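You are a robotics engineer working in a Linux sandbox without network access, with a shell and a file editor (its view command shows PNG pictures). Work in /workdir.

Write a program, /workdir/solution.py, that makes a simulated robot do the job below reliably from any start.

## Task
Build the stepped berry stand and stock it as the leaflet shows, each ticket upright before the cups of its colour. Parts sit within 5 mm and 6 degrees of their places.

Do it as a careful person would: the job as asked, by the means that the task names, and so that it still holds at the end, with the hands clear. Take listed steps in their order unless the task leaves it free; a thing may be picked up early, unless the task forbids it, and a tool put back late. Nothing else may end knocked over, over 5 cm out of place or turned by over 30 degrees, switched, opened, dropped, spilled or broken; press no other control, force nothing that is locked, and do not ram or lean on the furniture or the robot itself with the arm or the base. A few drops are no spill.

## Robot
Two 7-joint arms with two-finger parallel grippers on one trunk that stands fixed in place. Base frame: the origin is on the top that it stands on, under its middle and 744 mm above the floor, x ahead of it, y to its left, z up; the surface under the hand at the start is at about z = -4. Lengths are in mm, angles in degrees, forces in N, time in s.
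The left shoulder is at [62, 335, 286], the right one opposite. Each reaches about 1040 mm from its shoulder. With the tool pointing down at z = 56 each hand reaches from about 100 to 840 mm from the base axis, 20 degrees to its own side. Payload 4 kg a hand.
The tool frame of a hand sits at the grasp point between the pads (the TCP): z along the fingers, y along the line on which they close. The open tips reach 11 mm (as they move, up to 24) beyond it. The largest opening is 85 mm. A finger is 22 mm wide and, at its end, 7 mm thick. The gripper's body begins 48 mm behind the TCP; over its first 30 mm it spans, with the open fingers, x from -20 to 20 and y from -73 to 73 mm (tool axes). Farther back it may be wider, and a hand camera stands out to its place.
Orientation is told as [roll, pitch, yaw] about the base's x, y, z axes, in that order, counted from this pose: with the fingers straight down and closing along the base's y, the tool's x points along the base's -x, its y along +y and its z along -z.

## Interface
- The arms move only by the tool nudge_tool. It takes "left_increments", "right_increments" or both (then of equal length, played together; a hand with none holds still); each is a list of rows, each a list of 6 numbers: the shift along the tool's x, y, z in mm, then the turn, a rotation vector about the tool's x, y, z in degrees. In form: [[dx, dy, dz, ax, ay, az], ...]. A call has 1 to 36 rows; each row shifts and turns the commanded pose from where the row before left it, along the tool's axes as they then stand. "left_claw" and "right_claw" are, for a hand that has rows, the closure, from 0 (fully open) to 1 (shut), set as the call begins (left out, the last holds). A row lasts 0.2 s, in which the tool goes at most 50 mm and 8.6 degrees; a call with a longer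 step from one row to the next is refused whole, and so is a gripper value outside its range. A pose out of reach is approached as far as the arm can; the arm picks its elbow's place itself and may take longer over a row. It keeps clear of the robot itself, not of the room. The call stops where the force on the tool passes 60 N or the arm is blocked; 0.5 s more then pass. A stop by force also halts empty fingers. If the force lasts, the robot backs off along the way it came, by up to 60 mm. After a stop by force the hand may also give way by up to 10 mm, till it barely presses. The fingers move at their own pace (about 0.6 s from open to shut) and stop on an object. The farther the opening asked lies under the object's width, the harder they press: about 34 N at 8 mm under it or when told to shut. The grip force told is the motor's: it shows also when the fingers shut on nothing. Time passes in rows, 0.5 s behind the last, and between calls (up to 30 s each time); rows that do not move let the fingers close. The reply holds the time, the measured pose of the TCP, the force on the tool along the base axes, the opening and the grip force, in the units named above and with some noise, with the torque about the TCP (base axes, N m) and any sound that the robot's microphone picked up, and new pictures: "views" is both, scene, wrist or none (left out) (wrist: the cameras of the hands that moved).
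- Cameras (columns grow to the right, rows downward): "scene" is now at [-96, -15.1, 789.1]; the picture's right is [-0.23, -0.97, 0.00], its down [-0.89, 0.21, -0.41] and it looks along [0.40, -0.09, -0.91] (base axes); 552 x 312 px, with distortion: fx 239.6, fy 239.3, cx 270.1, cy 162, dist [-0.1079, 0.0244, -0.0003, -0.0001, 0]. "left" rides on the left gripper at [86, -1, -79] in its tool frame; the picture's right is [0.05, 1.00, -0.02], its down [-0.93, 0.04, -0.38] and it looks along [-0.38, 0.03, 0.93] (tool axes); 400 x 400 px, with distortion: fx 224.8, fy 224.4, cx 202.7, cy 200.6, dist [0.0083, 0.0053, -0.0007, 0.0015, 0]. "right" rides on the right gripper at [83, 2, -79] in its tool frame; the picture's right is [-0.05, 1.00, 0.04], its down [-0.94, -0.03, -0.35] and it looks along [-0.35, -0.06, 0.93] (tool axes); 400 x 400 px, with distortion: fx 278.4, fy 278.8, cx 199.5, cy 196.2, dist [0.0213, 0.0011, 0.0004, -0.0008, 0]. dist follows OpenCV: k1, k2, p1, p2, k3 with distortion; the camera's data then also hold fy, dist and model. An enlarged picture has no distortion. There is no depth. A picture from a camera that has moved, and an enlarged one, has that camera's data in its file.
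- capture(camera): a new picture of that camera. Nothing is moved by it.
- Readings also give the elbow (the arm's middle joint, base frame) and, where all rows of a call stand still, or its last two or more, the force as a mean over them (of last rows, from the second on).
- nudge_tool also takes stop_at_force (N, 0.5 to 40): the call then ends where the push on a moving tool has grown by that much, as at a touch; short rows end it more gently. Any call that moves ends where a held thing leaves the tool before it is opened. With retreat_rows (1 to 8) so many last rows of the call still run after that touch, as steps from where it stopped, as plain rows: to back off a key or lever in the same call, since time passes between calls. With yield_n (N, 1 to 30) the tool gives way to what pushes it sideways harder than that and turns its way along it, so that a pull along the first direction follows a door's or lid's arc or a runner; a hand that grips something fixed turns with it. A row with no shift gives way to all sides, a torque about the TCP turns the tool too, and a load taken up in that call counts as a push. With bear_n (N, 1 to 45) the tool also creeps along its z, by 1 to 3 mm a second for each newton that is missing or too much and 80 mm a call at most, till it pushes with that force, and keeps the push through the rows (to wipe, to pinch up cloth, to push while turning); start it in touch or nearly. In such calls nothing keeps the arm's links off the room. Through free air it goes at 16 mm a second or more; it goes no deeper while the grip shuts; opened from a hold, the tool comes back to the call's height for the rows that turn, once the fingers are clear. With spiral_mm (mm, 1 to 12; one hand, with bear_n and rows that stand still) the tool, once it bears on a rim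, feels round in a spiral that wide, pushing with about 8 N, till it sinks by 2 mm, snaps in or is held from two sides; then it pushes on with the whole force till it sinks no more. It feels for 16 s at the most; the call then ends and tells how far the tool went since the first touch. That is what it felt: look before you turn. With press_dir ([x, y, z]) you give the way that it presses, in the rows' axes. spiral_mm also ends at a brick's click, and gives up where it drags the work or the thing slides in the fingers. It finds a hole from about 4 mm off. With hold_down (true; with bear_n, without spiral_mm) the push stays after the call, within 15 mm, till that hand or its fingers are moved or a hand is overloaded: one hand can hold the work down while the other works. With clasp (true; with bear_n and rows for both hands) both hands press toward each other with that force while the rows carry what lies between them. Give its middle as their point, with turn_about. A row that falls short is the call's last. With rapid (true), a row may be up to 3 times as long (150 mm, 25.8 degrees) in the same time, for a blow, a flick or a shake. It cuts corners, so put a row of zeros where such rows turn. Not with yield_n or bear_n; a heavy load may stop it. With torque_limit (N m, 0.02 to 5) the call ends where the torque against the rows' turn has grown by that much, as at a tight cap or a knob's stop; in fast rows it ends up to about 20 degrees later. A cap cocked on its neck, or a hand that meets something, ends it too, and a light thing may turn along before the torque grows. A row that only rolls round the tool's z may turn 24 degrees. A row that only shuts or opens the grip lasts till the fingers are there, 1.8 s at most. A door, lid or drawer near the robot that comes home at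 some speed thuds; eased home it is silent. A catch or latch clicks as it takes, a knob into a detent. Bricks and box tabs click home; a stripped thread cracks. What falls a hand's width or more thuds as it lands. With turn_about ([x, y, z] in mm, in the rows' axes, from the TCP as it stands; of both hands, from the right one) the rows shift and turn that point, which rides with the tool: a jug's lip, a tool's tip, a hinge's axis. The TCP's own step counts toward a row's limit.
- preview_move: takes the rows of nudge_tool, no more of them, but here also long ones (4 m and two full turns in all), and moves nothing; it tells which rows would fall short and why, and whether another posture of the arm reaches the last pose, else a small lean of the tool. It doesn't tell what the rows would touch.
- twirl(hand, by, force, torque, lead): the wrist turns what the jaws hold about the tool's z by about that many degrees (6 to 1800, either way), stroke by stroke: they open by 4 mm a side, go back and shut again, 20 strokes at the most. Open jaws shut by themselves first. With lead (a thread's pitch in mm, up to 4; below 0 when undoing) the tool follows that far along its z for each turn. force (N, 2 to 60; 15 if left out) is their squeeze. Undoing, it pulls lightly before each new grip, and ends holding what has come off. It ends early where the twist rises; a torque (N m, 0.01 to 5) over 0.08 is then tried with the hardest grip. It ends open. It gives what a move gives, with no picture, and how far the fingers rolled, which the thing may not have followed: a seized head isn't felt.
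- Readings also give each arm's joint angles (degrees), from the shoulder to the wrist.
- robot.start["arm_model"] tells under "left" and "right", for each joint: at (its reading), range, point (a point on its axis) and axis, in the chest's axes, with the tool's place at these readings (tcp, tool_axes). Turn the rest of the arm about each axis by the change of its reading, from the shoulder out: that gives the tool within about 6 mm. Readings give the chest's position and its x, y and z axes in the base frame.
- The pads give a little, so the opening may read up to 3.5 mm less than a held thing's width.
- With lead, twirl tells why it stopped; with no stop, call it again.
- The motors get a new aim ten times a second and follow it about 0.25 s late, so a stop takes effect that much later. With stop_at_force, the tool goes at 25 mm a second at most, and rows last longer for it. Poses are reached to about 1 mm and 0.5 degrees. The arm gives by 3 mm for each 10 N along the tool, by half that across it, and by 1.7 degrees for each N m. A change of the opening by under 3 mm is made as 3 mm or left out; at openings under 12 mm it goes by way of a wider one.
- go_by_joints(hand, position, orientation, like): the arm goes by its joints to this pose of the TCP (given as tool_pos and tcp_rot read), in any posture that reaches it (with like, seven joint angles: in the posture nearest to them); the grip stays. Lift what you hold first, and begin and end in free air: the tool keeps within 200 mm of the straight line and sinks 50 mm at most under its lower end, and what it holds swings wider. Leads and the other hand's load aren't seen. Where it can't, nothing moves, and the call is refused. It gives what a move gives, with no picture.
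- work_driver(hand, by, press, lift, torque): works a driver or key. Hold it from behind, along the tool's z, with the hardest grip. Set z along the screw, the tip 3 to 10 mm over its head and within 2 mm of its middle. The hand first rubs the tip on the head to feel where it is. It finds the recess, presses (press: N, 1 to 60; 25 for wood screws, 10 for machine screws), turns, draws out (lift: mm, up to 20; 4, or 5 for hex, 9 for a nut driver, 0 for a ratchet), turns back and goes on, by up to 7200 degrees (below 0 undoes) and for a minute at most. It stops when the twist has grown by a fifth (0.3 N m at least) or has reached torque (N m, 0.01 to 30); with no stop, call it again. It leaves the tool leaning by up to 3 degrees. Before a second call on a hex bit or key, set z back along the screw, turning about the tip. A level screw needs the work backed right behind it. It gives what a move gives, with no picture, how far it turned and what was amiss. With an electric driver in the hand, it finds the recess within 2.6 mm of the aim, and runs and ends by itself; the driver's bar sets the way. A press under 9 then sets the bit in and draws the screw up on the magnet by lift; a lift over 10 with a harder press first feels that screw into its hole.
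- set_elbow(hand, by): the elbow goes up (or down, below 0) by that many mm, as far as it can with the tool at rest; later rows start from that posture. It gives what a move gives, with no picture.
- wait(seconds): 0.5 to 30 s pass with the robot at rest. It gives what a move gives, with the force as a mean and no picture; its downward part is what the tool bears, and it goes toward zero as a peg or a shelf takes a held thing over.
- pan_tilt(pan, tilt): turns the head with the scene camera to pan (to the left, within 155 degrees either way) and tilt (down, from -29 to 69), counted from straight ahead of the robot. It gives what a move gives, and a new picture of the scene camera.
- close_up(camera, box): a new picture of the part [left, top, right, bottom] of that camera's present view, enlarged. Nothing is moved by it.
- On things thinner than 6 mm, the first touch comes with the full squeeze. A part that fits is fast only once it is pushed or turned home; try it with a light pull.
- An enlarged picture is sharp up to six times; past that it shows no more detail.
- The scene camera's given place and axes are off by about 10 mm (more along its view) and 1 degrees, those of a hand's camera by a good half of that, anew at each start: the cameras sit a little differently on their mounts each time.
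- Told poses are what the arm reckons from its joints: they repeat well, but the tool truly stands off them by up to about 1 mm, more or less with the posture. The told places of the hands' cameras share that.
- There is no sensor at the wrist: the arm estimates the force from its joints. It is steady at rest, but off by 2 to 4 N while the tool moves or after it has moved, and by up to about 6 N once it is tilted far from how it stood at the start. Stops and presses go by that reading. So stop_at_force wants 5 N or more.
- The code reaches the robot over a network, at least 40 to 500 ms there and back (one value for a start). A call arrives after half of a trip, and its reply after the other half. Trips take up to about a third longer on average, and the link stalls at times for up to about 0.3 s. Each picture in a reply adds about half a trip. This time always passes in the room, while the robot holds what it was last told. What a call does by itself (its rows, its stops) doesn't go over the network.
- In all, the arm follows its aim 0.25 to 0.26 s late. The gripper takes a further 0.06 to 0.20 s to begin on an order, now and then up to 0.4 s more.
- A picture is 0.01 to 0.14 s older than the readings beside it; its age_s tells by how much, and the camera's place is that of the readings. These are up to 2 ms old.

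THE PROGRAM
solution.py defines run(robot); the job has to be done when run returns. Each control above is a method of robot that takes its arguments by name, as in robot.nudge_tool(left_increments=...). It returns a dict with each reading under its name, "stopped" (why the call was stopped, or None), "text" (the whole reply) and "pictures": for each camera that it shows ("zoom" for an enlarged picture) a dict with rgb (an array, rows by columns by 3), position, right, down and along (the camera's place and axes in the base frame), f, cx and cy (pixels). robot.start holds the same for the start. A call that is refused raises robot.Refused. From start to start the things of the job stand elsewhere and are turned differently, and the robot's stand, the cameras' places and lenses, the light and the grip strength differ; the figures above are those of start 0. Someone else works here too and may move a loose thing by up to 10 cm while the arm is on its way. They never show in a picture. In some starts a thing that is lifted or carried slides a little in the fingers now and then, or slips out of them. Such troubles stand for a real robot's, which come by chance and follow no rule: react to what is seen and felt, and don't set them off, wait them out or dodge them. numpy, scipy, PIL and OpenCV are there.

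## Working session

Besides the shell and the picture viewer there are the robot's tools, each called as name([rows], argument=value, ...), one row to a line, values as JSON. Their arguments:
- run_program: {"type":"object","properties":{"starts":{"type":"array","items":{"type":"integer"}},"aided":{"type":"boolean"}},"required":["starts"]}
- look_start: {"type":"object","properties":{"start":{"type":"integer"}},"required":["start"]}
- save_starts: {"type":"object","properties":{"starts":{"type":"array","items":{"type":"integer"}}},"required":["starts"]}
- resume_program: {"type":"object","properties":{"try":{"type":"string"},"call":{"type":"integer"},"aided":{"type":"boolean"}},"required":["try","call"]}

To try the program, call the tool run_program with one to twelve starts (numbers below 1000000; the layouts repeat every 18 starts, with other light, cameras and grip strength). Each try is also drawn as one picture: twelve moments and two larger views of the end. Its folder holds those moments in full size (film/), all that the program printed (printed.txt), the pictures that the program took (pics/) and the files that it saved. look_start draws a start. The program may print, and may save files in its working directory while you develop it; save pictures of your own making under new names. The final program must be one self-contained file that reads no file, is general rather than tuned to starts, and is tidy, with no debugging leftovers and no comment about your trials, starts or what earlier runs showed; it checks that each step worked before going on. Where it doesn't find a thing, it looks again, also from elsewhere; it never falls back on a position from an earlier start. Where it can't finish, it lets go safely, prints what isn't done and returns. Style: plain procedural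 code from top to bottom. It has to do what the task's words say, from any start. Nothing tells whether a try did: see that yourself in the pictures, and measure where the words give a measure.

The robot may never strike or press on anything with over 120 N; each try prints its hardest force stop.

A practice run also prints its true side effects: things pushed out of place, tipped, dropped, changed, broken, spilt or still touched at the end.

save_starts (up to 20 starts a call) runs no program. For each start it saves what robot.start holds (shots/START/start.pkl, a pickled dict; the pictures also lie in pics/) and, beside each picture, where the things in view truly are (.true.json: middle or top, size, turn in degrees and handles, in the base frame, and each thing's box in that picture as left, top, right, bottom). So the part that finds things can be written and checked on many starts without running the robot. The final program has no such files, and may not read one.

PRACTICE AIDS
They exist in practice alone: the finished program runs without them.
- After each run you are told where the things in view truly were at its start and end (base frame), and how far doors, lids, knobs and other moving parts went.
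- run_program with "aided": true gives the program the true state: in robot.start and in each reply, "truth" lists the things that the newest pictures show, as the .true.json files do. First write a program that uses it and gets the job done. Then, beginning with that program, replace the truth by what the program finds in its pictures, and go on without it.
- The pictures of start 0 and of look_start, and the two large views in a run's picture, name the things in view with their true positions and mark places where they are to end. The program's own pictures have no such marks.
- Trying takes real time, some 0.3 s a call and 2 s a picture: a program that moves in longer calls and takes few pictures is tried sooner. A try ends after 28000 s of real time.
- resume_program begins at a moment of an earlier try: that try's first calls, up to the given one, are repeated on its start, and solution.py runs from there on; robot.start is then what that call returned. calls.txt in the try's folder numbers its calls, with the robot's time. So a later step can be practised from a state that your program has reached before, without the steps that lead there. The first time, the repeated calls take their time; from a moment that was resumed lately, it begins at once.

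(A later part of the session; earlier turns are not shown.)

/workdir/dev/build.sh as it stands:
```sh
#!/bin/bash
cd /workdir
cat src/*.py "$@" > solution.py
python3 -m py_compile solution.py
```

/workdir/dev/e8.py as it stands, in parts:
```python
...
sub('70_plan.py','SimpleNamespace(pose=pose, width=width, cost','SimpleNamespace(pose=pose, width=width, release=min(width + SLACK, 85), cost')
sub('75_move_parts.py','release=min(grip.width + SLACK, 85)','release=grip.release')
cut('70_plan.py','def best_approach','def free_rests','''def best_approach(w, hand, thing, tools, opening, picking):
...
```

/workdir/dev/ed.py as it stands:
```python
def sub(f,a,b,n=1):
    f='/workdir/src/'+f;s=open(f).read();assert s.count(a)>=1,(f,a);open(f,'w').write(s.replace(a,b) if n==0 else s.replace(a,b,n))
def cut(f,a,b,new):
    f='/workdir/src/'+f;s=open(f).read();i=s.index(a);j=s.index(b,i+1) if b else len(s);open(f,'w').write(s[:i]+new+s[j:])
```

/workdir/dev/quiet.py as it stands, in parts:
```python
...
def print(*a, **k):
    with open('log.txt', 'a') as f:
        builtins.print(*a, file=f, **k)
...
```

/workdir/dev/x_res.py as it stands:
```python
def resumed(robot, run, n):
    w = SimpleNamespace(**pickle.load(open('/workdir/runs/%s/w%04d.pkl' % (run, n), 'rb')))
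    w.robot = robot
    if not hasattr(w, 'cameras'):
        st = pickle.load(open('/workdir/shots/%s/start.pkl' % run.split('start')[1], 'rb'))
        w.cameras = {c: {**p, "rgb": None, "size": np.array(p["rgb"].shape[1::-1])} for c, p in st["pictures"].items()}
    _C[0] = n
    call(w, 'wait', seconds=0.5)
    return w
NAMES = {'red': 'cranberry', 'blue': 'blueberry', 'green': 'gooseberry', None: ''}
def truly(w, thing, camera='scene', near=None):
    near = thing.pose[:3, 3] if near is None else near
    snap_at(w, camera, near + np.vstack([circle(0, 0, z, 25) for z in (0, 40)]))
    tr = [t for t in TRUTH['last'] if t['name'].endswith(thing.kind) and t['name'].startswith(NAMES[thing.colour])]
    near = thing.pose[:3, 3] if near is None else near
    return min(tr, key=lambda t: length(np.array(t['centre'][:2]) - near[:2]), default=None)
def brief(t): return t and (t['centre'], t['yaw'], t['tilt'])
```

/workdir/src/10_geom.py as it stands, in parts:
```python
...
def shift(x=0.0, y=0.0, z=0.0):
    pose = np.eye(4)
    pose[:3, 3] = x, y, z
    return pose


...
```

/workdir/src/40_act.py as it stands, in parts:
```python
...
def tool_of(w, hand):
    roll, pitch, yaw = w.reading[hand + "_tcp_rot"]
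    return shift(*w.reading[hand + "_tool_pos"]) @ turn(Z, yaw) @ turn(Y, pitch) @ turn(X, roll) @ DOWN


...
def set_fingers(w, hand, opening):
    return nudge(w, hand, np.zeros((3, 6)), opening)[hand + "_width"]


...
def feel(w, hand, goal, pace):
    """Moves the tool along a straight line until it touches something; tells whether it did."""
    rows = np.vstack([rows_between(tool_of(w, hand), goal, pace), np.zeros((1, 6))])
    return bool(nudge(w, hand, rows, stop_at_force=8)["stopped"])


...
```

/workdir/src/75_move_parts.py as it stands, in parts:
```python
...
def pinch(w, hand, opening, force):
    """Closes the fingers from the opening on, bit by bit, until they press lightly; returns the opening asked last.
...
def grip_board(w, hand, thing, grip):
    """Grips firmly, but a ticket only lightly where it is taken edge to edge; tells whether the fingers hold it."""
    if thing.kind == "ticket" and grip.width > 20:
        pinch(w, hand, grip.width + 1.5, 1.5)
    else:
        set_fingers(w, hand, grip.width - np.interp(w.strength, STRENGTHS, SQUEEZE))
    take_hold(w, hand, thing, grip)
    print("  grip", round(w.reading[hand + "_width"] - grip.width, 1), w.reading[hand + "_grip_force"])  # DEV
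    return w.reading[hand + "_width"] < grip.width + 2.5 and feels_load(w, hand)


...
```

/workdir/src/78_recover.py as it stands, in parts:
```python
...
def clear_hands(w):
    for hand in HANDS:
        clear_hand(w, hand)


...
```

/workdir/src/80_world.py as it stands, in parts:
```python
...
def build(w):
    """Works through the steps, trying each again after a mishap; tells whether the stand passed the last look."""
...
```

resume_program(try="023_start15", call=902, aided=true)

```text
start 15: the program crashed; ended at 1393 s after 102 calls; force stops 0; side effects: the hand isn't clear of bs ticket2; picture: runs/029_start15/film.png
truly, at the start (base frame, mm): grooved plinth middle [346.0, -192.0, 13.0], turned -89.0 degrees; stepped side middle [474.0, 135.0, 62.0], turned 92.0 degrees; stepped side middle [528.0, 137.0, 62.0], turned 92.0 degrees; cup tread middle [146.0, -17.0, 1.0], turned -108.0 degrees; cup tread middle [305.0, 157.0, 1.0], turned -89.0 degrees; cup tread middle [402.0, 154.0, 1.0], turned 90.0 degrees; cranberry cup middle [655.0, -604.0, 30.0], turned 153.0 degrees; cranberry cup middle [142.0, -213.0, 30.0], turned 13.0 degrees; cranberry cup middle [355.0, -397.0, 30.0], turned -104.0 degrees; cranberry ticket middle [476.0, -503.0, 20.0], turned -90.0 degrees; blueberry cup middle [345.0, -668.0, 30.0], turned -108.0 degrees; blueberry cup middle [254.0, -447.0, 30.0], turned 9.0 degrees; blueberry ticket middle [476.0, -423.0, 20.0], turned 90.0 degrees; gooseberry cup middle [550.0, -336.0, 30.0], turned -43.0 degrees; gooseberry cup middle [324.0, -522.0, 30.0], turned -164.0 degrees; gooseberry ticket middle [476.0, -583.0, 20.0], turned 90.0 degrees
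truly, at the end (base frame, mm): grooved plinth middle [346.0, -192.0, 13.0], turned -89.0 degrees; stepped side middle [357.0, -58.0, 62.0], turned 1.0 degrees; cup tread middle [359.0, -191.0, 80.0], turned -90.0 degrees; cup tread middle [287.0, -193.0, 46.0], turned -90.0 degrees; cup tread middle [430.0, -192.0, 115.0], turned 90.0 degrees; cranberry cup middle [287.0, -112.0, 79.0], turned -96.0 degrees; cranberry cup middle [429.0, -112.0, 148.0], turned -57.0 degrees; cranberry cup middle [358.0, -112.0, 113.0], turned -33.0 degrees; cranberry ticket middle [228.0, -113.0, 40.0], turned -89.0 degrees; blueberry cup middle [429.0, -192.0, 148.0], turned 139.0 degrees; blueberry cup middle [287.0, -192.0, 79.0], turned -58.0 degrees; blueberry cup middle [359.0, -191.0, 113.0], turned 9.0 degrees; blueberry ticket middle [229.0, -193.0, 40.0], turned -90.0 degrees; gooseberry cup middle [358.0, -272.0, 113.0], turned -24.0 degrees; gooseberry cup middle [287.0, -272.0, 79.0], turned -155.0 degrees; gooseberry ticket middle [342.0, 103.0, -4.0], turned -120.0 degrees
Traceback (most recent call last):
  File "solution.py", line 2117, in run
    glide(w, hand, shift(z=10) @ tool, 5); call(w, 'wait', seconds=0.5)
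    ~~~~~^^^^^^^^^^^^^^^^^^^^^^^^^^^^^^^^
  File "solution.py", line 2062, in glide
    return _glide(w, hand, goal, *a, **k)
  File "solution.py", line 693, in glide
    raise Trouble(reply["stopped"] or f"the {hand} hand fell short")
<run_path>.Trouble: stopped in row 2 (right hand): the held thing left the tool; the commanded pose is now the measured one
```

```bash
cd /workdir && tail -n +7 runs/029_start15/log.txt | cut -c1-140
```

```text
direct False
60.23477072204651 12.00601394001822
  loose [-0.07  0.11  1.16 -0.  ] 1.0
  loose [-0.17 -0.02  1.27  0.  ] 0.82
6 5.8 [-0.4, 0.4, 0.9]
3 3.3 [0.3, 0.0, 1.8]
2 1.9 [-0.2, 0.2, 1.5]
1 0.8 [-0.6, 0.9, 0.4]
0.5 0.8 [-0.7, 1.3, 0.6]
0 -0.4 [-0.4, 0.4, 0.3]
-0.5 -0.3 [-0.1, 0.7, 1.0]
-1 -0.7 [-0.3, -0.1, 0.4]
-1.5 -1.6 [0.6, -0.5, 1.5]
-2 -1.7 [-1.3, 1.3, 4.1]
-2.5 -1.7 [-0.8, -0.8, 4.5]
-3 -1.7 [-0.1, -1.5, 6.6]
-3.5 -1.8 [-0.2, -2.4, 8.8]
   [956] nudge_tool stopped: stopped in row 2 (right hand): the held thing left the tool; the commanded pose is now the
-1.5 0.6 0.03 
-1.2 1.4 0.07 
-0.9 1.4 0.1 
-0.6 0.6 0.07 
-0.3 0.6 0.28 
0.0 0.6 0.07 
0.3 0.3 3.5 3.3
   [991] nudge_tool stopped: stopped in row 3 (right hand): the held thing left the tool; the commanded pose is now the
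0.6 0.3 2.5 2.8
0.9 0.3 9.5 9.6
   [1004] nudge_tool stopped: stopped in row 2 (right hand): the held thing left the tool; the commanded pose is now the
   GLIDE 1004 wanted [-1.84 -0.79 -7.91  0.02 -0.03 -0.33] miss [ 0.32 -0.87  3.22  0.08  0.03 -0.16] [64.6 49.4 -1.6 91.  19.7 42.6 68.7] [
```

```bash
cd /workdir/dev && cat > e9.py <<'E'
from ed import *
sub('75_move_parts.py','''    if thing.kind == "ticket" and grip.width > 20:
        pinch(w, hand, grip.width + 1.5, 1.5)
''','''    if thing.kind == "ticket" and grip.width > 20:
        set_fingers(w, hand, grip.width + 4)
        feel(w, hand, shift(z=-4) @ tool_of(w, hand), 1)
        pinch(w, hand, grip.width + 0.8, 1.5)
''')
E
python3 e9.py; cat > x2.py <<'E'
def run(robot):
    w = resumed(robot, '023_start15', 902)
    clear_hands(w)
    print('DONE', build(w))
E
cd ..; dev/build.sh dev/quiet.py dev/x_res.py dev/x2.py
```

```text
(no output)
```

resume_program(try="023_start15", call=902)

```text
start 15: the program ran to its end; ended at 1620 s after 258 calls; force stops 0; side effects: none; picture: runs/030_start15/film.png
truly, at the start (base frame, mm): grooved plinth middle [346.0, -192.0, 13.0], turned -89.0 degrees; stepped side middle [474.0, 135.0, 62.0], turned 92.0 degrees; stepped side middle [528.0, 137.0, 62.0], turned 92.0 degrees; cup tread middle [146.0, -17.0, 1.0], turned -108.0 degrees; cup tread middle [305.0, 157.0, 1.0], turned -89.0 degrees; cup tread middle [402.0, 154.0, 1.0], turned 90.0 degrees; cranberry cup middle [655.0, -604.0, 30.0], turned 153.0 degrees; cranberry cup middle [142.0, -213.0, 30.0], turned 13.0 degrees; cranberry cup middle [355.0, -397.0, 30.0], turned -104.0 degrees; cranberry ticket middle [476.0, -503.0, 20.0], turned -90.0 degrees; blueberry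 cup middle [345.0, -668.0, 30.0], turned -108.0 degrees; blueberry cup middle [254.0, -447.0, 30.0], turned 9.0 degrees; blueberry ticket middle [476.0, -423.0, 20.0], turned 90.0 degrees; gooseberry cup middle [550.0, -336.0, 30.0], turned -43.0 degrees; gooseberry cup middle [324.0, -522.0, 30.0], turned -164.0 degrees; gooseberry ticket middle [476.0, -583.0, 20.0], turned 90.0 degrees
truly, at the end (base frame, mm): grooved plinth middle [346.0, -192.0, 13.0], turned -89.0 degrees; stepped side middle [360.0, -326.0, 62.0], turned 1.0 degrees; stepped side middle [357.0, -58.0, 62.0], turned 1.0 degrees; cup tread middle [359.0, -191.0, 80.0], turned -90.0 degrees; cup tread middle [287.0, -193.0, 46.0], turned -90.0 degrees; cup tread middle [430.0, -192.0, 115.0], turned 90.0 degrees; cranberry cup middle [287.0, -112.0, 79.0], turned -96.0 degrees; cranberry cup middle [429.0, -112.0, 148.0], turned -57.0 degrees; cranberry cup middle [358.0, -112.0, 113.0], turned -33.0 degrees; cranberry ticket middle [228.0, -113.0, 39.0], turned -89.0 degrees; blueberry cup middle [429.0, -192.0, 148.0], turned 139.0 degrees; blueberry cup middle [287.0, -192.0, 79.0], turned -58.0 degrees; blueberry cup middle [359.0, -191.0, 113.0], turned 9.0 degrees; blueberry ticket middle [229.0, -193.0, 40.0], turned -90.0 degrees; gooseberry cup middle [432.0, -272.0, 148.0], turned 118.0 degrees; gooseberry cup middle [358.0, -272.0, 113.0], turned -24.0 degrees
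```

```bash
cd /workdir && grep -v "seat .* cup" runs/030_start15/log.txt | sed 's/  */ /g' | cut -c1-140 | head -70
```

```text
== call 908 clock 1267.7 cpu 0
 SEEK green ticket scene (array([348.4 , 98.52, -3.79]), 90) 1.0
 EXAMINE green ticket (array([333.09, 107.26, -4.11]), 90) 0.97
green ticket right cost 36.9 lean 12 [359.27 91.88 -4.11]
 loose [-0.28 0.08 1.08 -0. ] 1.0
 loose [-0.25 0.11 0.7 -0. ] 1.0
 loose [ 0.02 -0.02 0.96 -0. ] 0.71
 grip 0.3 3.1
 board 0.56 0.94 SLID held [ 0.71 0.02 -0.62 -0.06 -2.2 0.02] 60.5 1.5
 board 0.95 0.94 held [-0.11 -0.26 0.06 0.03 0.05 -0.01] 60.5 1.8
 MEASURE [-5.89 0.01 0.11 0.08 3.37 -0.07] 1.0 [-6.75 0.62 3.35 0.12 3.98 -0.15]
 board 0.92 1.0 held [-0.17 -0.05 -0.21 -0. -0.07 0.01] 60.5 1.7
 board 0.83 0.88 held [-0.15 0.06 0.03 0.01 0.04 -0.02] 60.5 1.7
green ticket left cost 6.5 lean 17 [528.14 196.03 -1.84]
 loose [ 1.21 -1.93 0.41 -0.07] 0.57
 loose [-3.97 -9.72 2.06 0.71] 0.9
TROUBLE: the green ticket is not where it was.
== call 989 clock 1400.1 cpu 17
green ticket left cost 7.6 lean 17 [540.1 193.57 -1.85]
 loose [ 0.32 2.04 -0.44 -0.38] 0.93
 loose [-1.22 0.16 -0.04 -0.03] 0.84
 loose [-8.02 -1.78 0.38 2.46] 0.6
TROUBLE: the green ticket is not where it was.
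== call 997 clock 1409.4 cpu 18
green ticket left cost 9.7 lean 17 [539.95 184.63 -1.86]
 loose [ 9.41 1.01 -0.22 -3.05] 0.93
TROUBLE: the green ticket is not where it was.
== call 1005 clock 1427.7 cpu 19
green ticket left cost 11.7 lean 17 [538.22 193.94 -1.87]
 loose [-0.01 0.04 -0.02 -0.34] 0.9
 loose [-1.25 0.46 -0.1 0.85] 0.52
 loose [-0.28 -0.31 0.06 -1.02] 0.61
 grip 1.3 58.3
 board 0.24 0.31 held [-0. 0.05 -0. 0. -0. 0.01] 5.2 57.7
 board 0.24 0.37 held [0. 0.18 0. 0. 0. 0.01] 5.2 57.4
 watch [ 0.05 -0.32 0.24] 0.76 429
 stand [-0.23 -0.66 -0.01 0.03] 0.7
 board 0.27 0.61 SLID held [-7.43 -0.15 9.87 -0.01 -0.09 0.02] 5.2 57.5
 stand [ 0.9 0.35 -0.04 -0.19] 0.6
 board 0.38 0.48 SLID held [ 7.59 -0.07 0.7 -0.03 -12.47 0.06] 5.2 58.3
 MEASURE [-3.81 -0.01 -0.52 -0.02 12.84 0.03] 0.73 [-3.72 0.45 -0.65 -0.06 12.86 0.07]
 board 0.4 0.4 held [-0. 0.28 -0. -0.06 -0. -0.03] 5.2 57.1
 watch [-0.54 0.04 0.37] 0.76 435
 stand [-1.35 -1.1 -0. 0.47] 0.62
 board 0.41 0.65 SLID held [ 11.41 -0.37 -11.16 -0.22 -12.26 -0.03] 5.2 57.5
 stand [ 1.04 1.02 -0.05 -0.4 ] 0.66
 board 0.69 0.71 held [ 0. -0.23 -0. -0.07 -0. 0.04] 4.8 57.5
 MEASURE [-9.94 0.06 12.23 -0.02 14.66 0.01] 0.77 [-9.86 -0.25 12.25 -0.19 14.62 0.04]
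 board 0.78 0.8 held [-0. 0.03 -0. -0.07 -0. 0.02] 4.8 57.5
 watch [-0.35 -0.02 0.36] 0.77 434
 stand [-0.66 -0.31 -0.02 0.18] 0.69
 board 0.87 0.87 held [ 0.02 -0.37 -0. -0.03 0. 0. ] 4.8 57.2
 stand [ 0.61 0.39 -0.06 -0.03] 0.66
 [1059] nudge_tool stopped: stopped in row 6 (left hand): the force on the tool changed by as much as was asked; the c
 board 0.95 1.0 held [-0.01 0.01 0. 0.08 -0. 0.01] 4.8 57.2
 in [-0.66 -0.03 12.18 -0.05 0.02 0.03]
 board 0.87 0.87 held [-0.01 0.04 -0. -0.03 -0. 0.03] 4.8 57.8
 stand [-0.11 0.03 -0.03 -0.14] 0.77
 [1066] nudge_tool stopped: stopped in row 6 (left hand): the force on the tool changed by as much as was asked; the c
 board 1.0 1.0 held [ 0.01 -0.07 0. 0.02 0. -0.03] 4.8 57.5
 in [-0.87 0.44 12.32 0.05 0.12 0.05]
 board 0.91 0.91 held [ 0.03 -0.14 0. 0. 0. 0.04] 4.8 56.9
 stand [ 0.1 0.02 -0.08 0.03] 0.65
 [1073] nudge_tool stopped: stopped in row 5 (left hand): the force on the tool changed by as much as was asked; the c
 board 0.79 0.82 held [-0.03 -0.01 -0.01 -0.01 -0. -0.04] 4.8 57.5
 in [-0.28 -0.86 12.34 0.15 -0.08 0.11]
 board 0.87 0.93 SLID held [-12.5 -0.22 4.52 -0.01 6.66 0.12] 4.8 57.6
 stand [ 0.07 -0.27 -0.09 0.13] 0.69
 [1080] nudge_tool stopped: stopped in row 5 (left hand): the force on the tool changed by as much as was asked; the c
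 board 0.95 0.95 held [-0.03 -0.08 -0.01 0. -0. 0.04] 4.8 57.1
```

```bash
cd /workdir; ls; wc -l src/*.py; ls runs | tail -12; tail -30 runs/030_start15/printed.txt
```

```text
__pycache__
dev
pics
runs
shots
solution.py
src
src_bak1
start0
   71 src/00_head.py
  148 src/10_geom.py
  229 src/20_shapes.py
   71 src/25_clear.py
  118 src/30_see.py
  237 src/40_act.py
  269 src/50_find.py
  138 src/60_survey.py
  154 src/70_plan.py
  193 src/72_check.py
  207 src/75_move_parts.py
  102 src/78_recover.py
   88 src/80_world.py
 2025 total
023_start14
023_start15
023_start4
023_start5
023_start8
024_start15
025_start15
026_start15
027_start15
028_start15
029_start15
030_start15
```

```bash
cd /workdir; cat src/00_head.py src/10_geom.py src/20_shapes.py src/25_clear.py
```

```text
"""Builds the stepped berry stand and stocks it as the leaflet shows.

Lengths are in mm and angles in degrees. A pose is a 4 x 4 matrix in the base frame.
"""
from functools import cache
from types import SimpleNamespace

import cv2
import numpy as np
from scipy import ndimage
from scipy.sparse.csgraph import dijkstra
from scipy.spatial.transform import Rotation

HANDS = ("left", "right")
CAMERAS = HANDS + ("scene",)
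X, Y, Z = np.eye(3)
DOWN = np.diag([-1.0, 1.0, -1.0, 1.0])
PARKED = np.array([0.0, -22.0, 0.0, 80.0, 0.0, 65.0, 0.0])
ALOFT = np.array([0.0, -5.0, 0.0, 85.0, 0.0, 100.0, 0.0])  # out of the way with a load
HOVER, LIFT = 100, 75  # how far off the tool waits before a grip, and how high it lifts
SPARES, SLACK = (15, 7), 8.5  # how much wider than a thing the fingers open to take it and to leave it
ON_TABLE, ANYHOW = [7, 7, 0.3, 0.1, 0.1, 5], [14, 14, 14, 12, 12, 8]  # leeway of a fit along and about x, y and z

# Proportions of the kit; its size is measured. A part's origin is the middle of its foot, x runs along it.
# The plinth's ticket rail lies toward -y, a side's highest step toward +x.
PLINTH = SimpleNamespace(length=288, width=240, height=21.8, groove_x=123.2, groove_y=10.9, groove_length=198,
                         groove_width=12.85, rail_y=-108.5, rail_length=218.6, rail_width=17.8, rail_top=33.8, pitch=73.55,
                         slot_length=57.25, slot_width=4.85, groove_floor=4, slot_floor=22)
SIDE = SimpleNamespace(run=65.45, thickness=11.9, low=37.7, rise=31.7, peg_radius=3.9, peg_shoulder=13.5, peg_height=16)
TREAD = SimpleNamespace(length=274, width=53.6, height=12.9, hole_x=123.1, hole_radius=4.4, pitch=73.4, pocket_radius=19.75,
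                        pocket_floor=4)
TICKET = SimpleNamespace(length=55.55, thickness=3.97, height=39.7)
CUP = SimpleNamespace(foot_radius=17.4, neck_radius=22.6, neck=43.5, rim_radius=23.7, rim=45.8, mouth_radius=21.7, height=65.3)
RACK = SimpleNamespace(floor=4, depth=16, bar_top=12, bar_width=35.8)
LEAFLET = SimpleNamespace(width=438, height=310, slope=60)
# How far under a board's width the fingers close, for a weak and for a strong gripper (its force in N when shut).
STRENGTHS, SQUEEZE = (30, 45), (8, 6)
# How deep a part's seat is, and how far above the seat's floor it is let go.
ENTRY = {"side": 18, "tread": 16, "cup": 9, "ticket": 12}
LET_GO = {"side": 0, "tread": 0, "cup": 0, "ticket": 4}
# Offsets at which a part is tried in its seat, one after the other.
PROBES = ((0, 0), (0, 0), (0, 0), (0, 0.8), (0, -0.8), (1.4, 0), (-1.4, 0), (1.2, 1), (-1.2, -1), (1.2, -1), (-1.2, 1), (2.8, 0), (-2.8, 0))
# Turns about its x in which a part lies on the table, and in which it may lean on something.
LYING = {"side": (0, 90, -90), "tread": (0, 90, 180), "cup": (0, 82), "ticket": (0, 90)}
LEANING = {"side": (30, -30, 60, -60), "tread": (30, 60), "cup": (40, 120), "ticket": (30, 60)}
# Share of its outline that a picture has to show for a part to count as seen where it is expected, and as found elsewhere.
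TRUST = {"side": 0.45, "tread": 0.8, "cup": 0.4, "ticket": 0.5}
FOUND = {"plinth": 0.7, "side": 0.7, "tread": 0.84, "cup": 0.56, "ticket": 0.72}
EDGE_ON = ("side", "ticket")  # as a hand's camera sees them when they are held

# Weights of red, green and blue that rise across an edge toward the named surface.
BRIGHT = np.array([0.33, 0.34, 0.33])
WOODEN = np.array([1.0, 0.0, -1.0])
CHALKY = np.array([0.0, 0.3, 0.7])
COLOURS = {"red": np.array([0.8, -0.8, 0.0]), "green": np.array([-0.7, 1.5, -0.8]), "blue": np.array([-0.6, -0.5, 1.1])}
# Hue, its leeway and the least saturation of a paint, in the plane of log(red / green) and log(green / blue).
PAINTS = {"wood": (46, 34, 0.12), "red": (-6, 24, 0.35), "green": (118, 34, 0.18), "blue": (-110, 32, 0.15)}


class Trouble(Exception):
    """A step did not work out."""


class Refusal(Trouble):
    """The robot refused a call."""


def varied(record, **changes):
    return SimpleNamespace(**{**vars(record), **changes})


# ---------------------------------------------------------------- poses

def shift(x=0.0, y=0.0, z=0.0):
    pose = np.eye(4)
    pose[:3, 3] = x, y, z
    return pose


def turn(axis, angle):
    """Pose, or array of poses, turned about an axis through the origin."""
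    angle = np.radians(np.asarray(angle, float))[..., None, None]
    x, y, z = axis
    cross = np.array([[0, -z, y, 0], [z, 0, -x, 0], [-y, x, 0, 0], [0, 0, 0, 0]])
    return np.eye(4) + np.sin(angle) * cross + (1 - np.cos(angle)) * (cross @ cross)


def twist(values):
    """Pose from a shift and a rotation vector."""
    pose = shift(*values[:3])
    pose[:3, :3] = cv2.Rodrigues(np.radians(np.asarray(values[3:6], float)))[0]
    return pose


def rotation_vector(pose):
    return Rotation.from_matrix(pose[..., :3, :3]).as_rotvec(degrees=True)


def inverse(pose):
    return np.linalg.inv(pose)


def apply(pose, points):
    points = np.asarray(points, float)
    if pose.ndim == 2:
        return points @ pose[:3, :3].T + pose[:3, 3]
    return points @ pose[..., :3, :3].swapaxes(-1, -2) + pose[..., None, :3, 3]


def length(vectors):
    return np.linalg.norm(vectors, axis=-1)


def unit(vectors):
    return vectors / np.maximum(length(vectors), 1e-9)[..., None]


def wrap(angle):
    return (angle + 180.0) % 360.0 - 180.0


def bearing(x, y):
    return np.degrees(np.arctan2(y, x))


def yaw_of(pose):
    return bearing(pose[0, 0], pose[1, 0])


def tilt_of(pose):
    return np.degrees(np.arccos(np.clip(pose[2, 2], -1, 1)))


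def gap(a, b):
    """Distance and angle between two poses."""
    return length(a[:3, 3] - b[:3, 3]), length(rotation_vector(inverse(a) @ b))


def between(a, b, share):
    pose = a @ twist(np.r_[0, 0, 0, rotation_vector(inverse(a) @ b) * share])
    pose[:3, 3] += (b[:3, 3] - a[:3, 3]) * share
    return pose


# ---------------------------------------------------------------- arm kinematics

def chain(arm, joints):
    """Tool poses, joint places and joint axes for rows of joint angles."""
    joints = np.atleast_2d(joints)
    pose = np.tile(arm.chest, (len(joints), 1, 1))
    places, axes = [], []
    for i, (point, axis) in enumerate(zip(arm.points, arm.axes)):
        places.append(pose[:, :3, :3] @ point + pose[:, :3, 3])
        axes.append(pose[:, :3, :3] @ axis)
        link = turn(axis, joints[:, i] - arm.at[i])
        link[:, :3, 3] = point - link[:, :3, :3] @ point
        pose = pose @ link
    return pose @ arm.tool, np.stack(places, 1), np.stack(axes, 1)


def read_arm(start, hand):
    model = start["arm_model"][hand]
    chest, tool = shift(*start["chest position"]), shift(*model["tcp"])
    chest[:3, :3] = Rotation.from_matrix(np.array(start["chest axes"]).T).as_matrix()
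    tool[:3, :3] = Rotation.from_matrix(np.array(model["tool_axes"]).T).as_matrix()
    arm = SimpleNamespace(chest=chest, tool=tool, at=np.array(model["at"]), limits=np.array(model["range"]),
                          points=np.array(model["point"]), axes=unit(np.array(model["axis"])))
    arm.upright, places, axes = (value[0] for value in chain(arm, np.zeros(7)))
    arm.signs = np.sign(axes @ (Y + Z))
    arm.shoulder = np.r_[places[0, :2], places[1, 2]]
    arm.links = np.diff([places[1, 2], places[3, 2], places[5, 2], arm.upright[2, 3]])
    return arm


def follow(arm, joints, poses, rounds=3):
    """Least joint motion that brings the tool to nearby poses, and whether it gets there."""
    joints = np.array(np.atleast_2d(joints), float)
    for _ in range(rounds + 1):
        tool, places, axes = chain(arm, joints)
        miss = np.c_[(poses[..., :3, 3] - tool[:, :3, 3]) / 1000,
                     np.radians(rotation_vector(poses[..., :3, :3] @ tool[:, :3, :3].swapaxes(1, 2)))]
        rates = np.concatenate([np.cross(axes, tool[:, None, :3, 3] - places) / 1000, axes], 2)
        step = rates @ np.linalg.solve(rates.swapaxes(1, 2) @ rates + 1e-5 * np.eye(6), miss[..., None])
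        joints += np.clip(np.degrees(step[..., 0]), -20, 20)
    return joints, length(miss) < 1.5e-3


def postures(arm, poses, swivels):
    """Joint angles for tool poses, the elbow swung from its highest place by the given angles."""
    upper, fore, hand = arm.links
    reach = poses[:, :3, 3] - hand * poses[:, :3, 2] - arm.shoulder
    span = np.clip(length(reach), 1.1 * (upper - fore), 0.999 * (upper + fore))
    along = unit(reach)
    side = unit(np.cross(Z, along))
    out = (upper ** 2 - fore ** 2 + span ** 2) / (2 * span)
    swivels = np.radians(swivels)[:, None]
    elbow = along * out[:, None] + np.sqrt(upper ** 2 - out ** 2)[:, None] * (
        np.cos(swivels) * np.cross(along, side) + np.sin(swivels) * side)
    sense = np.where((elbow[:, :2] * along[:, :2]).sum(1) < 0, -1.0, 1.0)
    frame = np.tile(np.eye(4), (len(poses), 1, 1))
    joints = []
    for link, sign in ((elbow, sense), (along * span[:, None] - elbow, 1.0), (poses[:, :3, 2], None)):
        x, y, z = np.einsum("nij,ni->jn", frame[:, :3, :3], link)
        if sign is None:
            sign = np.where(x < -np.abs(y), -1.0, 1.0)
        joints += [bearing(sign * x, sign * y), sign * bearing(z, np.hypot(x, y))]
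        frame = frame @ turn(Z, joints[-2]) @ turn(Y, joints[-1])
    rest = frame[:, :3, :3].swapaxes(1, 2) @ poses[:, :3, :3] @ arm.upright[:3, :3].T
    joints.append(bearing(rest[:, 0, 0], rest[:, 1, 0]))
    joints, reached = follow(arm, np.stack(joints, 1) * arm.signs, poses, 2)
    return wrap(joints), reached


def joint_room(arm, joints):
    """Degrees left to the nearest joint limit; a nearly straight or sharply bent elbow counts as one."""
    room = np.minimum(joints - arm.limits[:, 0], arm.limits[:, 1] - joints).min(-1)
    return np.minimum(room, 61 - np.abs(joints[..., 3] - 75))


# ---------------------------------------------------------------- shapes of the parts

def block(low, high, rounding=0.0):
    """A box with rounded edges as one row: axes, middle, half sizes, rounding."""
    low, high = np.asarray(low, float), np.asarray(high, float)
    return np.r_[np.eye(3).ravel(), (low + high) / 2, np.abs(high - low) / 2 - rounding, rounding]


def rod(a, b, radius):
    along = unit(np.subtract(b, a))
    side = unit(np.cross(along, np.eye(3)[np.argmin(np.abs(along))]))
    return np.r_[side, np.cross(along, side), along, np.add(a, b) / 2, 0, 0, length(np.subtract(b, a)) / 2, radius]


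def moved(blocks, pose, scale=1.0):
    blocks = np.reshape(blocks, (-1, 16))
    axes = blocks[:, :9].reshape(-1, 3, 3) @ pose[:3, :3].T
    return np.c_[axes.reshape(-1, 9), apply(pose, blocks[:, 9:12] * scale), blocks[:, 12:] * scale]


def within_blocks(points, blocks):
    """Coordinates of points in the axes of each block."""
    axes = blocks[:, :9].reshape(-1, 3, 3)
    local = points @ axes.reshape(-1, 3).T - np.einsum("nij,nj->ni", axes, blocks[:, 9:12]).ravel()
    return local.reshape(*points.shape[:-1], -1, 3)


def oblong(x, y, z, size_x, size_y):
    return np.array([[-1, -1, 0], [1, -1, 0], [1, 1, 0], [-1, 1, 0]]) * [size_x / 2, size_y / 2, 0] + [x, y, z]


def circle(x, y, z, radius, count=32):
    angle = np.arange(count) * 2 * np.pi / count
    return np.c_[x + radius * np.cos(angle), y + radius * np.sin(angle), np.full(count, z)]


def edge(a, b, inner, outer, tint, spacing):
    """Samples of an edge that shows while the face on its left is seen and the other is not.

    A row holds the place, the edge's direction, the two faces' normals and the colour weights.
    """
    count = max(1, round(length(b - a) / spacing))
    share = (np.arange(count)[:, None] + 1) / (count + 1)
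    return np.c_[a + (b - a) * share, np.tile(np.r_[unit(b - a), inner, outer, tint], (count, 1))]


def moved_edges(edges, pose, scale=1.0):
    directions = edges[:, 3:12].reshape(-1, 3) @ pose[:3, :3].T
    return np.c_[apply(pose, edges[:, :3] * scale), directions.reshape(-1, 9), edges[:, 12:]]


def solid_edges(low, high, tint, spacing, parts="low high wall"):
    """Outline samples of the solid between two rings that run anticlockwise as seen from beyond the second."""
    up = unit(high.mean(0) - low.mean(0))
    walls = unit(np.cross(np.roll(low, -1, 0) - low, high - low))
    rows = []
    for i, wall in enumerate(walls):
        j = (i + 1) % len(walls)
        for part, a, b, other in (("low", low[i], low[j], -up), ("high", high[j], high[i], up),
                                  ("wall", low[j], high[j], walls[j])):
            if part in parts:
                rows += [edge(a, b, wall, other, tint, spacing), edge(b, a, other, wall, tint, spacing)]
    return np.vstack(rows)


def ring_edges(ring, tint, spacing):
    """Samples of a patch or hole on an upward face."""
    return np.vstack([edge(a, b, Z, -Z, tint, spacing) for a, b in zip(ring, np.roll(ring, -1, 0))])


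def plinth_shape():
    p = PLINTH
    edges = [solid_edges(oblong(0, 0, 0, p.length, p.width), oblong(0, 0, p.height, p.length, p.width), WOODEN, 14),
             ring_edges(oblong(0, p.rail_y, p.rail_top, p.rail_length, p.rail_width), BRIGHT, 10)]
    for i in (-1, 1):
        edges.append(ring_edges(oblong(i * p.groove_x, p.groove_y, p.height, p.groove_width, p.groove_length), -BRIGHT, 5))
    for i in (-1, 0, 1):
        edges.append(ring_edges(oblong(i * p.pitch, p.rail_y, p.rail_top, p.slot_length, p.slot_width), -BRIGHT, 6))
    blocks = [block([-p.length / 2, -p.width / 2, 0], [p.length / 2, p.width / 2, p.height]),
              block([-p.rail_length / 2, p.rail_y - p.rail_width / 2, 0],
                    [p.rail_length / 2, p.rail_y + p.rail_width / 2, p.rail_top])]
    return np.vstack(edges), np.array(blocks), np.vstack([circle(0, 0, p.height, 100, 8), oblong(0, 0, p.height, 200, 200)])


def side_shape():
    s = SIDE
    profile, edges, blocks = [[-1.5 * s.run, 0, 0]], [], []
    for i in range(3):
        x, top = (i - 1) * s.run, s.low + i * s.rise
        profile += [[x - s.run / 2, 0, top], [x + s.run / 2, 0, top]]
        edges += [solid_edges(circle(x, 0, top, s.peg_radius, 16), circle(x, 0, top + s.peg_shoulder, s.peg_radius, 16), WOODEN, 4),
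                  ring_edges(oblong(x, 0, top, s.run, s.thickness), CHALKY, 6),
                  edge(*oblong(x, 0, top, s.run, s.thickness)[[3, 0]], Z, -Z, CHALKY, 1.5)]
        blocks += [block([x - s.run / 2, -s.thickness / 2, 0], [1.5 * s.run, s.thickness / 2, top]),
                   block([x - 2.7, -2.7, top], [x + 2.7, 2.7, top + s.peg_height])]
    profile = np.array(profile + [[1.5 * s.run, 0, 0]])
    edges.append(solid_edges(profile - Y * s.thickness / 2, profile + Y * s.thickness / 2, CHALKY, 6))
    spots = [[(i - 1) * s.run + x, 0, s.low + i * s.rise - z] for i in range(3) for x, z in ((-24, 7), (-12, 1), (12, 1), (24, 7))]
    return np.vstack(edges), np.array(blocks), np.array(spots)


def tread_shape():
    t = TREAD
    edges = [solid_edges(oblong(0, 0, 0, t.length, t.width), oblong(0, 0, t.height, t.length, t.width), WOODEN, 8)]
    edges += [ring_edges(circle(i * t.pitch, 0, t.height, t.pocket_radius), -BRIGHT, 8) for i in (-1, 0, 1)]
    edges += [ring_edges(circle(i * t.hole_x, 0, t.height, t.hole_radius, 16), -BRIGHT, 8) for i in (-1, 1)]
    blocks = [block([-t.length / 2, -t.width / 2, 0], [t.length / 2, t.width / 2, t.height])]
    return np.vstack(edges), np.array(blocks), np.vstack([oblong(0, 0, t.height, x, 34) for x in (74, 200, 254)])


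def ticket_shape(tint):
    t = TICKET
    edges = solid_edges(oblong(0, 0, 0, t.length, t.thickness), oblong(0, 0, t.height, t.length, t.thickness), tint, 2)
    blocks = [block([-t.length / 2, -t.thickness / 2, 0], [t.length / 2, t.thickness / 2, t.height])]
    return edges, np.array(blocks), np.array([[x, 0, z] for x in (-22, -18, 18, 22) for z in (20, 36)])


def slot_shape():
    """One ticket's share of the bar in which the tickets are laid out."""
    size = PLINTH.pitch, RACK.bar_width
    bar = solid_edges(oblong(0, 0, -RACK.floor, *size), oblong(0, 0, RACK.bar_top, *size), WOODEN, 3)
    slot = ring_edges(oblong(0, 0, RACK.bar_top, PLINTH.slot_length, PLINTH.slot_width), -BRIGHT, 2)
    blocks = [block([-size[0] / 2, -size[1] / 2, -RACK.floor], [size[0] / 2, size[1] / 2, RACK.bar_top])]
    return np.vstack([bar[np.abs(bar[:, 3]) > 0.9], slot]), np.array(blocks), oblong(0, 0, RACK.bar_top, 40, 18)


def cup_shape(tint):
    c = CUP
    collar = circle(0, 0, c.neck, c.rim_radius, 48)
    edges = [solid_edges(circle(0, 0, 0, c.foot_radius), circle(0, 0, c.neck, c.neck_radius), tint, 3, "low wall"),
             solid_edges(collar, circle(0, 0, c.rim, c.rim_radius, 48), BRIGHT, 8, "low high"),
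             ring_edges(circle(0, 0, c.rim, c.mouth_radius, 48), -BRIGHT, 8)]
    spots = np.vstack([circle(0, 0, z, radius, 8) for z, radius in ((2, 15), (25, 18), (49, 18), (58, 9))])
    return np.vstack(edges), np.array([block([-14, -14, c.rim], [14, 14, 0.93 * c.height])]), spots


def leaflet_shape():
    size = LEAFLET.width, LEAFLET.height
    blocks = [block([-size[0] / 2, 0, -6], [size[0] / 2, size[1], 0])]
    return ring_edges(oblong(0, size[1] / 2, 0, *size), BRIGHT, 12), np.array(blocks), oblong(0, size[1] / 2, 0, *np.subtract(size, 50))


def new_thing(kind, pose=None, colour=None):
    """A thing has edges to fit, spots that show its paint, a core that hides its own edges and blocks to keep clear of."""
    shape, paint = {"plinth": (plinth_shape, "wood"), "side": (side_shape, "white"), "tread": (tread_shape, "wood"),
                    "ticket": (ticket_shape, colour), "cup": (cup_shape, colour), "slot": (slot_shape, "wood"),
                    "leaflet": (leaflet_shape, "white")}[kind]
    edges, core, spots = shape(COLOURS[colour]) if colour else shape()
    blocks = np.array([rod(8 * Z, (CUP.rim + 1) * Z, CUP.rim_radius)]) if kind == "cup" else core
    return SimpleNamespace(kind=kind, colour=colour, name=f"{colour or ''} {kind}".strip(), pose=pose, edges=edges,
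                           spots=spots, paint=paint, core=core, blocks=blocks, seat=None, rack=None, last_seen=None,
                           misses=dict.fromkeys(HANDS, 0), sunk=RACK.depth * (kind in ("side", "ticket")))


def sized(pose, scale):
    return pose @ np.diag([scale, scale, scale, 1.0])


def middle_of(w, thing, pose):
    return apply(sized(pose, w.scale), thing.spots.mean(0))


def heights(w, thing, pose):
    """The levels of the thing's lowest and highest point."""
    return np.percentile(apply(sized(pose, w.scale), thing.edges[:, :3])[:, 2], [0, 100])


def resting(w, thing, turned):
    """Pose in which the thing, so turned, rests on the level zero with its middle over the origin."""
    return shift(*-middle_of(w, thing, turned)[:2], -heights(w, thing, turned)[0]) @ turned


def lies_flat(thing, pose):
    return thing.kind in EDGE_ON and abs(pose[2, 1]) > 0.8


def likenesses(thing):
    """Turns that leave the thing looking the same."""
    return turn(Z, {"cup": np.arange(0, 360, 10), "tread": [0, 180], "ticket": [0, 180]}.get(thing.kind, [0]))


def misfit(thing, pose, target):
    """Distance and angle of a thing from the target, its likenesses allowed for."""
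    distance, angle = min(gap(pose, target @ likeness) for likeness in likenesses(thing))
    return distance, tilt_of(inverse(target) @ pose) if thing.kind == "cup" else angle


# ---------------------------------------------------------------- shape of the robot

def tip_reach(opening):
    """How far the finger tips stand out beyond the tool's middle."""
    return 24 - 57 * (1 - np.sqrt(1 - ((opening / 2 - 6) / 57) ** 2))


@cache
def hand_blocks(opening):
    """Five blocks for the body and the camera, then those of the fingers."""
    tip, half = tip_reach(opening), opening / 2
    blocks = [block([-20, -64 - opening / 10, -105], [20, 64 + opening / 10, -56], 8),
              block([-38, -40, -200], [38, 40, -96], 20),
              block([-54, -17, -121], [-30, 17, -82]),
              block([64, -17, -116], [103, 17, -78], 8),
              block([36, -48, -170], [81, 48, -136], 6)]
    for sign in (-1, 1):
        blocks += [block([-11, sign * half, tip - 38], [11, sign * (half + 7), tip]),
                   block([-11, sign * half, tip - 40], [11, sign * (half + 13.5), tip - 6])]
        root, knuckle, back, heel, crank = [1, sign, 1] * np.array([
            [0, 13, -77], [0, half + 8, tip - 45], [0, half + 9, tip - 14], [0, half + 26, tip - 51],
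            [0, 55 + opening / 11, -63 - opening / 4]])
        for a, b, width in ((root, knuckle, 19.5), (knuckle, heel, 14), (back, heel, 14), (heel, crank, 16)):
            link = block([-width, -length(b - a) / 2 - 6, -6], [width, length(b - a) / 2 + 6, 6], 4)
            blocks.append(moved(link, shift(*(a + b) / 2) @ turn(X, bearing(*(b - a)[1:])))[0])
    return np.array(blocks)


def arm_blocks(w, hand):
    arm = w.arms[hand]
    tool, places, _ = (value[0] for value in chain(arm, w.reading[hand + "_joint angles"]))
    bones = [arm.shoulder * [1, 1, 0], arm.shoulder, places[3], places[5], places[6]]
    limbs = [rod(a, b, radius) for a, b, radius in zip(bones, bones[1:], (50, 60, 52, 44))]
    return np.vstack([limbs, moved(hand_blocks(w.reading[hand + "_width"]), tool)])


@cache
def mast_blocks():
    return np.array([block([-50, -50, -60], [50, 50, 34], 20), block([-75, -28, 20], [72, 28, 88], 4),
                     rod([0, 0, 70], [-160, 0, 780], 22), rod([-160, 0, 790], [-110, 0, 790], 75)])


# ---------------------------------------------------------------- clearance

def beads(blocks, size):
    """Balls (place, radius) that cover the surfaces of blocks."""
    found = []
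    for b in blocks:
        half = b[12:15] + b[15]
        radius = min(half.min(), max(size, b[15]))
        inner = half - radius
        grid = np.stack(np.meshgrid(*[np.linspace(-h, h, int(np.ceil(2 * h / (1.3 * max(radius, size)))) + 1) for h in inner]),
                        -1).reshape(-1, 3)
        grid = grid[(np.abs(grid) >= inner - 1e-6).any(1)]
        found.append(np.c_[grid @ b[:9].reshape(3, 3) + b[9:12], np.full(len(grid), radius)])
    return np.vstack(found)


def clearance(points, radii, blocks):
    """Least distance of each row of balls from the blocks."""
    least = np.full(len(points), 200.0)
    if not len(points) or not len(blocks):
        return least
    middles = points.mean(1)
    spans = (length(points - middles[:, None]) + radii).max(1)
    rough = length(np.maximum(np.abs(within_blocks(middles, blocks)) - blocks[:, 12:15], 0)) - blocks[:, 15]
    for b, near in zip(blocks, rough.T - spans < 60):
        if near.any():
            over = np.abs((points[near] - b[9:12]) @ b[:9].reshape(3, 3).T) - b[12:15]
            away = length(np.maximum(over, 0)) + np.minimum(over.max(-1), 0) - b[15] - radii
            least[near] = np.minimum(least[near], away.min(1))
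    return least


def swollen(blocks, by):
    return blocks + np.r_[np.zeros(15), by]


def other_hand(hand):
    return HANDS[hand == "left"]


def part_blocks(w, skip):
    return np.vstack([np.empty((0, 16))] + [moved(t.blocks, t.pose, w.scale) for t in w.things
                                            if t.pose is not None and not any(t is other for other in skip)])


def surroundings(w, skip=()):
    return np.vstack([block([-400, -1500, -500], [1500, 1500, w.table]), *w.room.values(), part_blocks(w, skip)])


def own_column(w, hand):
    shoulder = w.arms[hand].shoulder
    return np.array([rod(shoulder * [1, 1, 0], shoulder, 54), rod(shoulder - 40 * Z, shoulder, 72)])


def hand_room(w, hand, tools, balls, skip=()):
    """Clearance of balls that ride on the tool, for each of its poses."""
    blocks = np.vstack([surroundings(w, skip), swollen(arm_blocks(w, other_hand(hand)), 30), own_column(w, hand),
                        swollen(mast_blocks(), 6)])
    return clearance(apply(tools, balls[:, :3]), balls[:, 3], blocks)


def limb_room(w, hand, joints, skip=()):
    """Clearance of upper arm, forearm and wrist for each posture."""
    _, places, _ = chain(w.arms[hand], joints)
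    points = np.concatenate([np.linspace(places[:, a], places[:, b], count, axis=1)[:, first:]
                             for a, b, count, first in ((1, 3, 10, 3), (3, 5, 8, 1), (5, 6, 5, 1))], 1)
    blocks = np.vstack([surroundings(w, skip), swollen(arm_blocks(w, other_hand(hand)), 20), swollen(mast_blocks(), 20)])
    return np.minimum(clearance(points, np.repeat([58, 52, 42], [7, 7, 4]), blocks),
                      clearance(points[:, 12:], 44, own_column(w, hand)))
```

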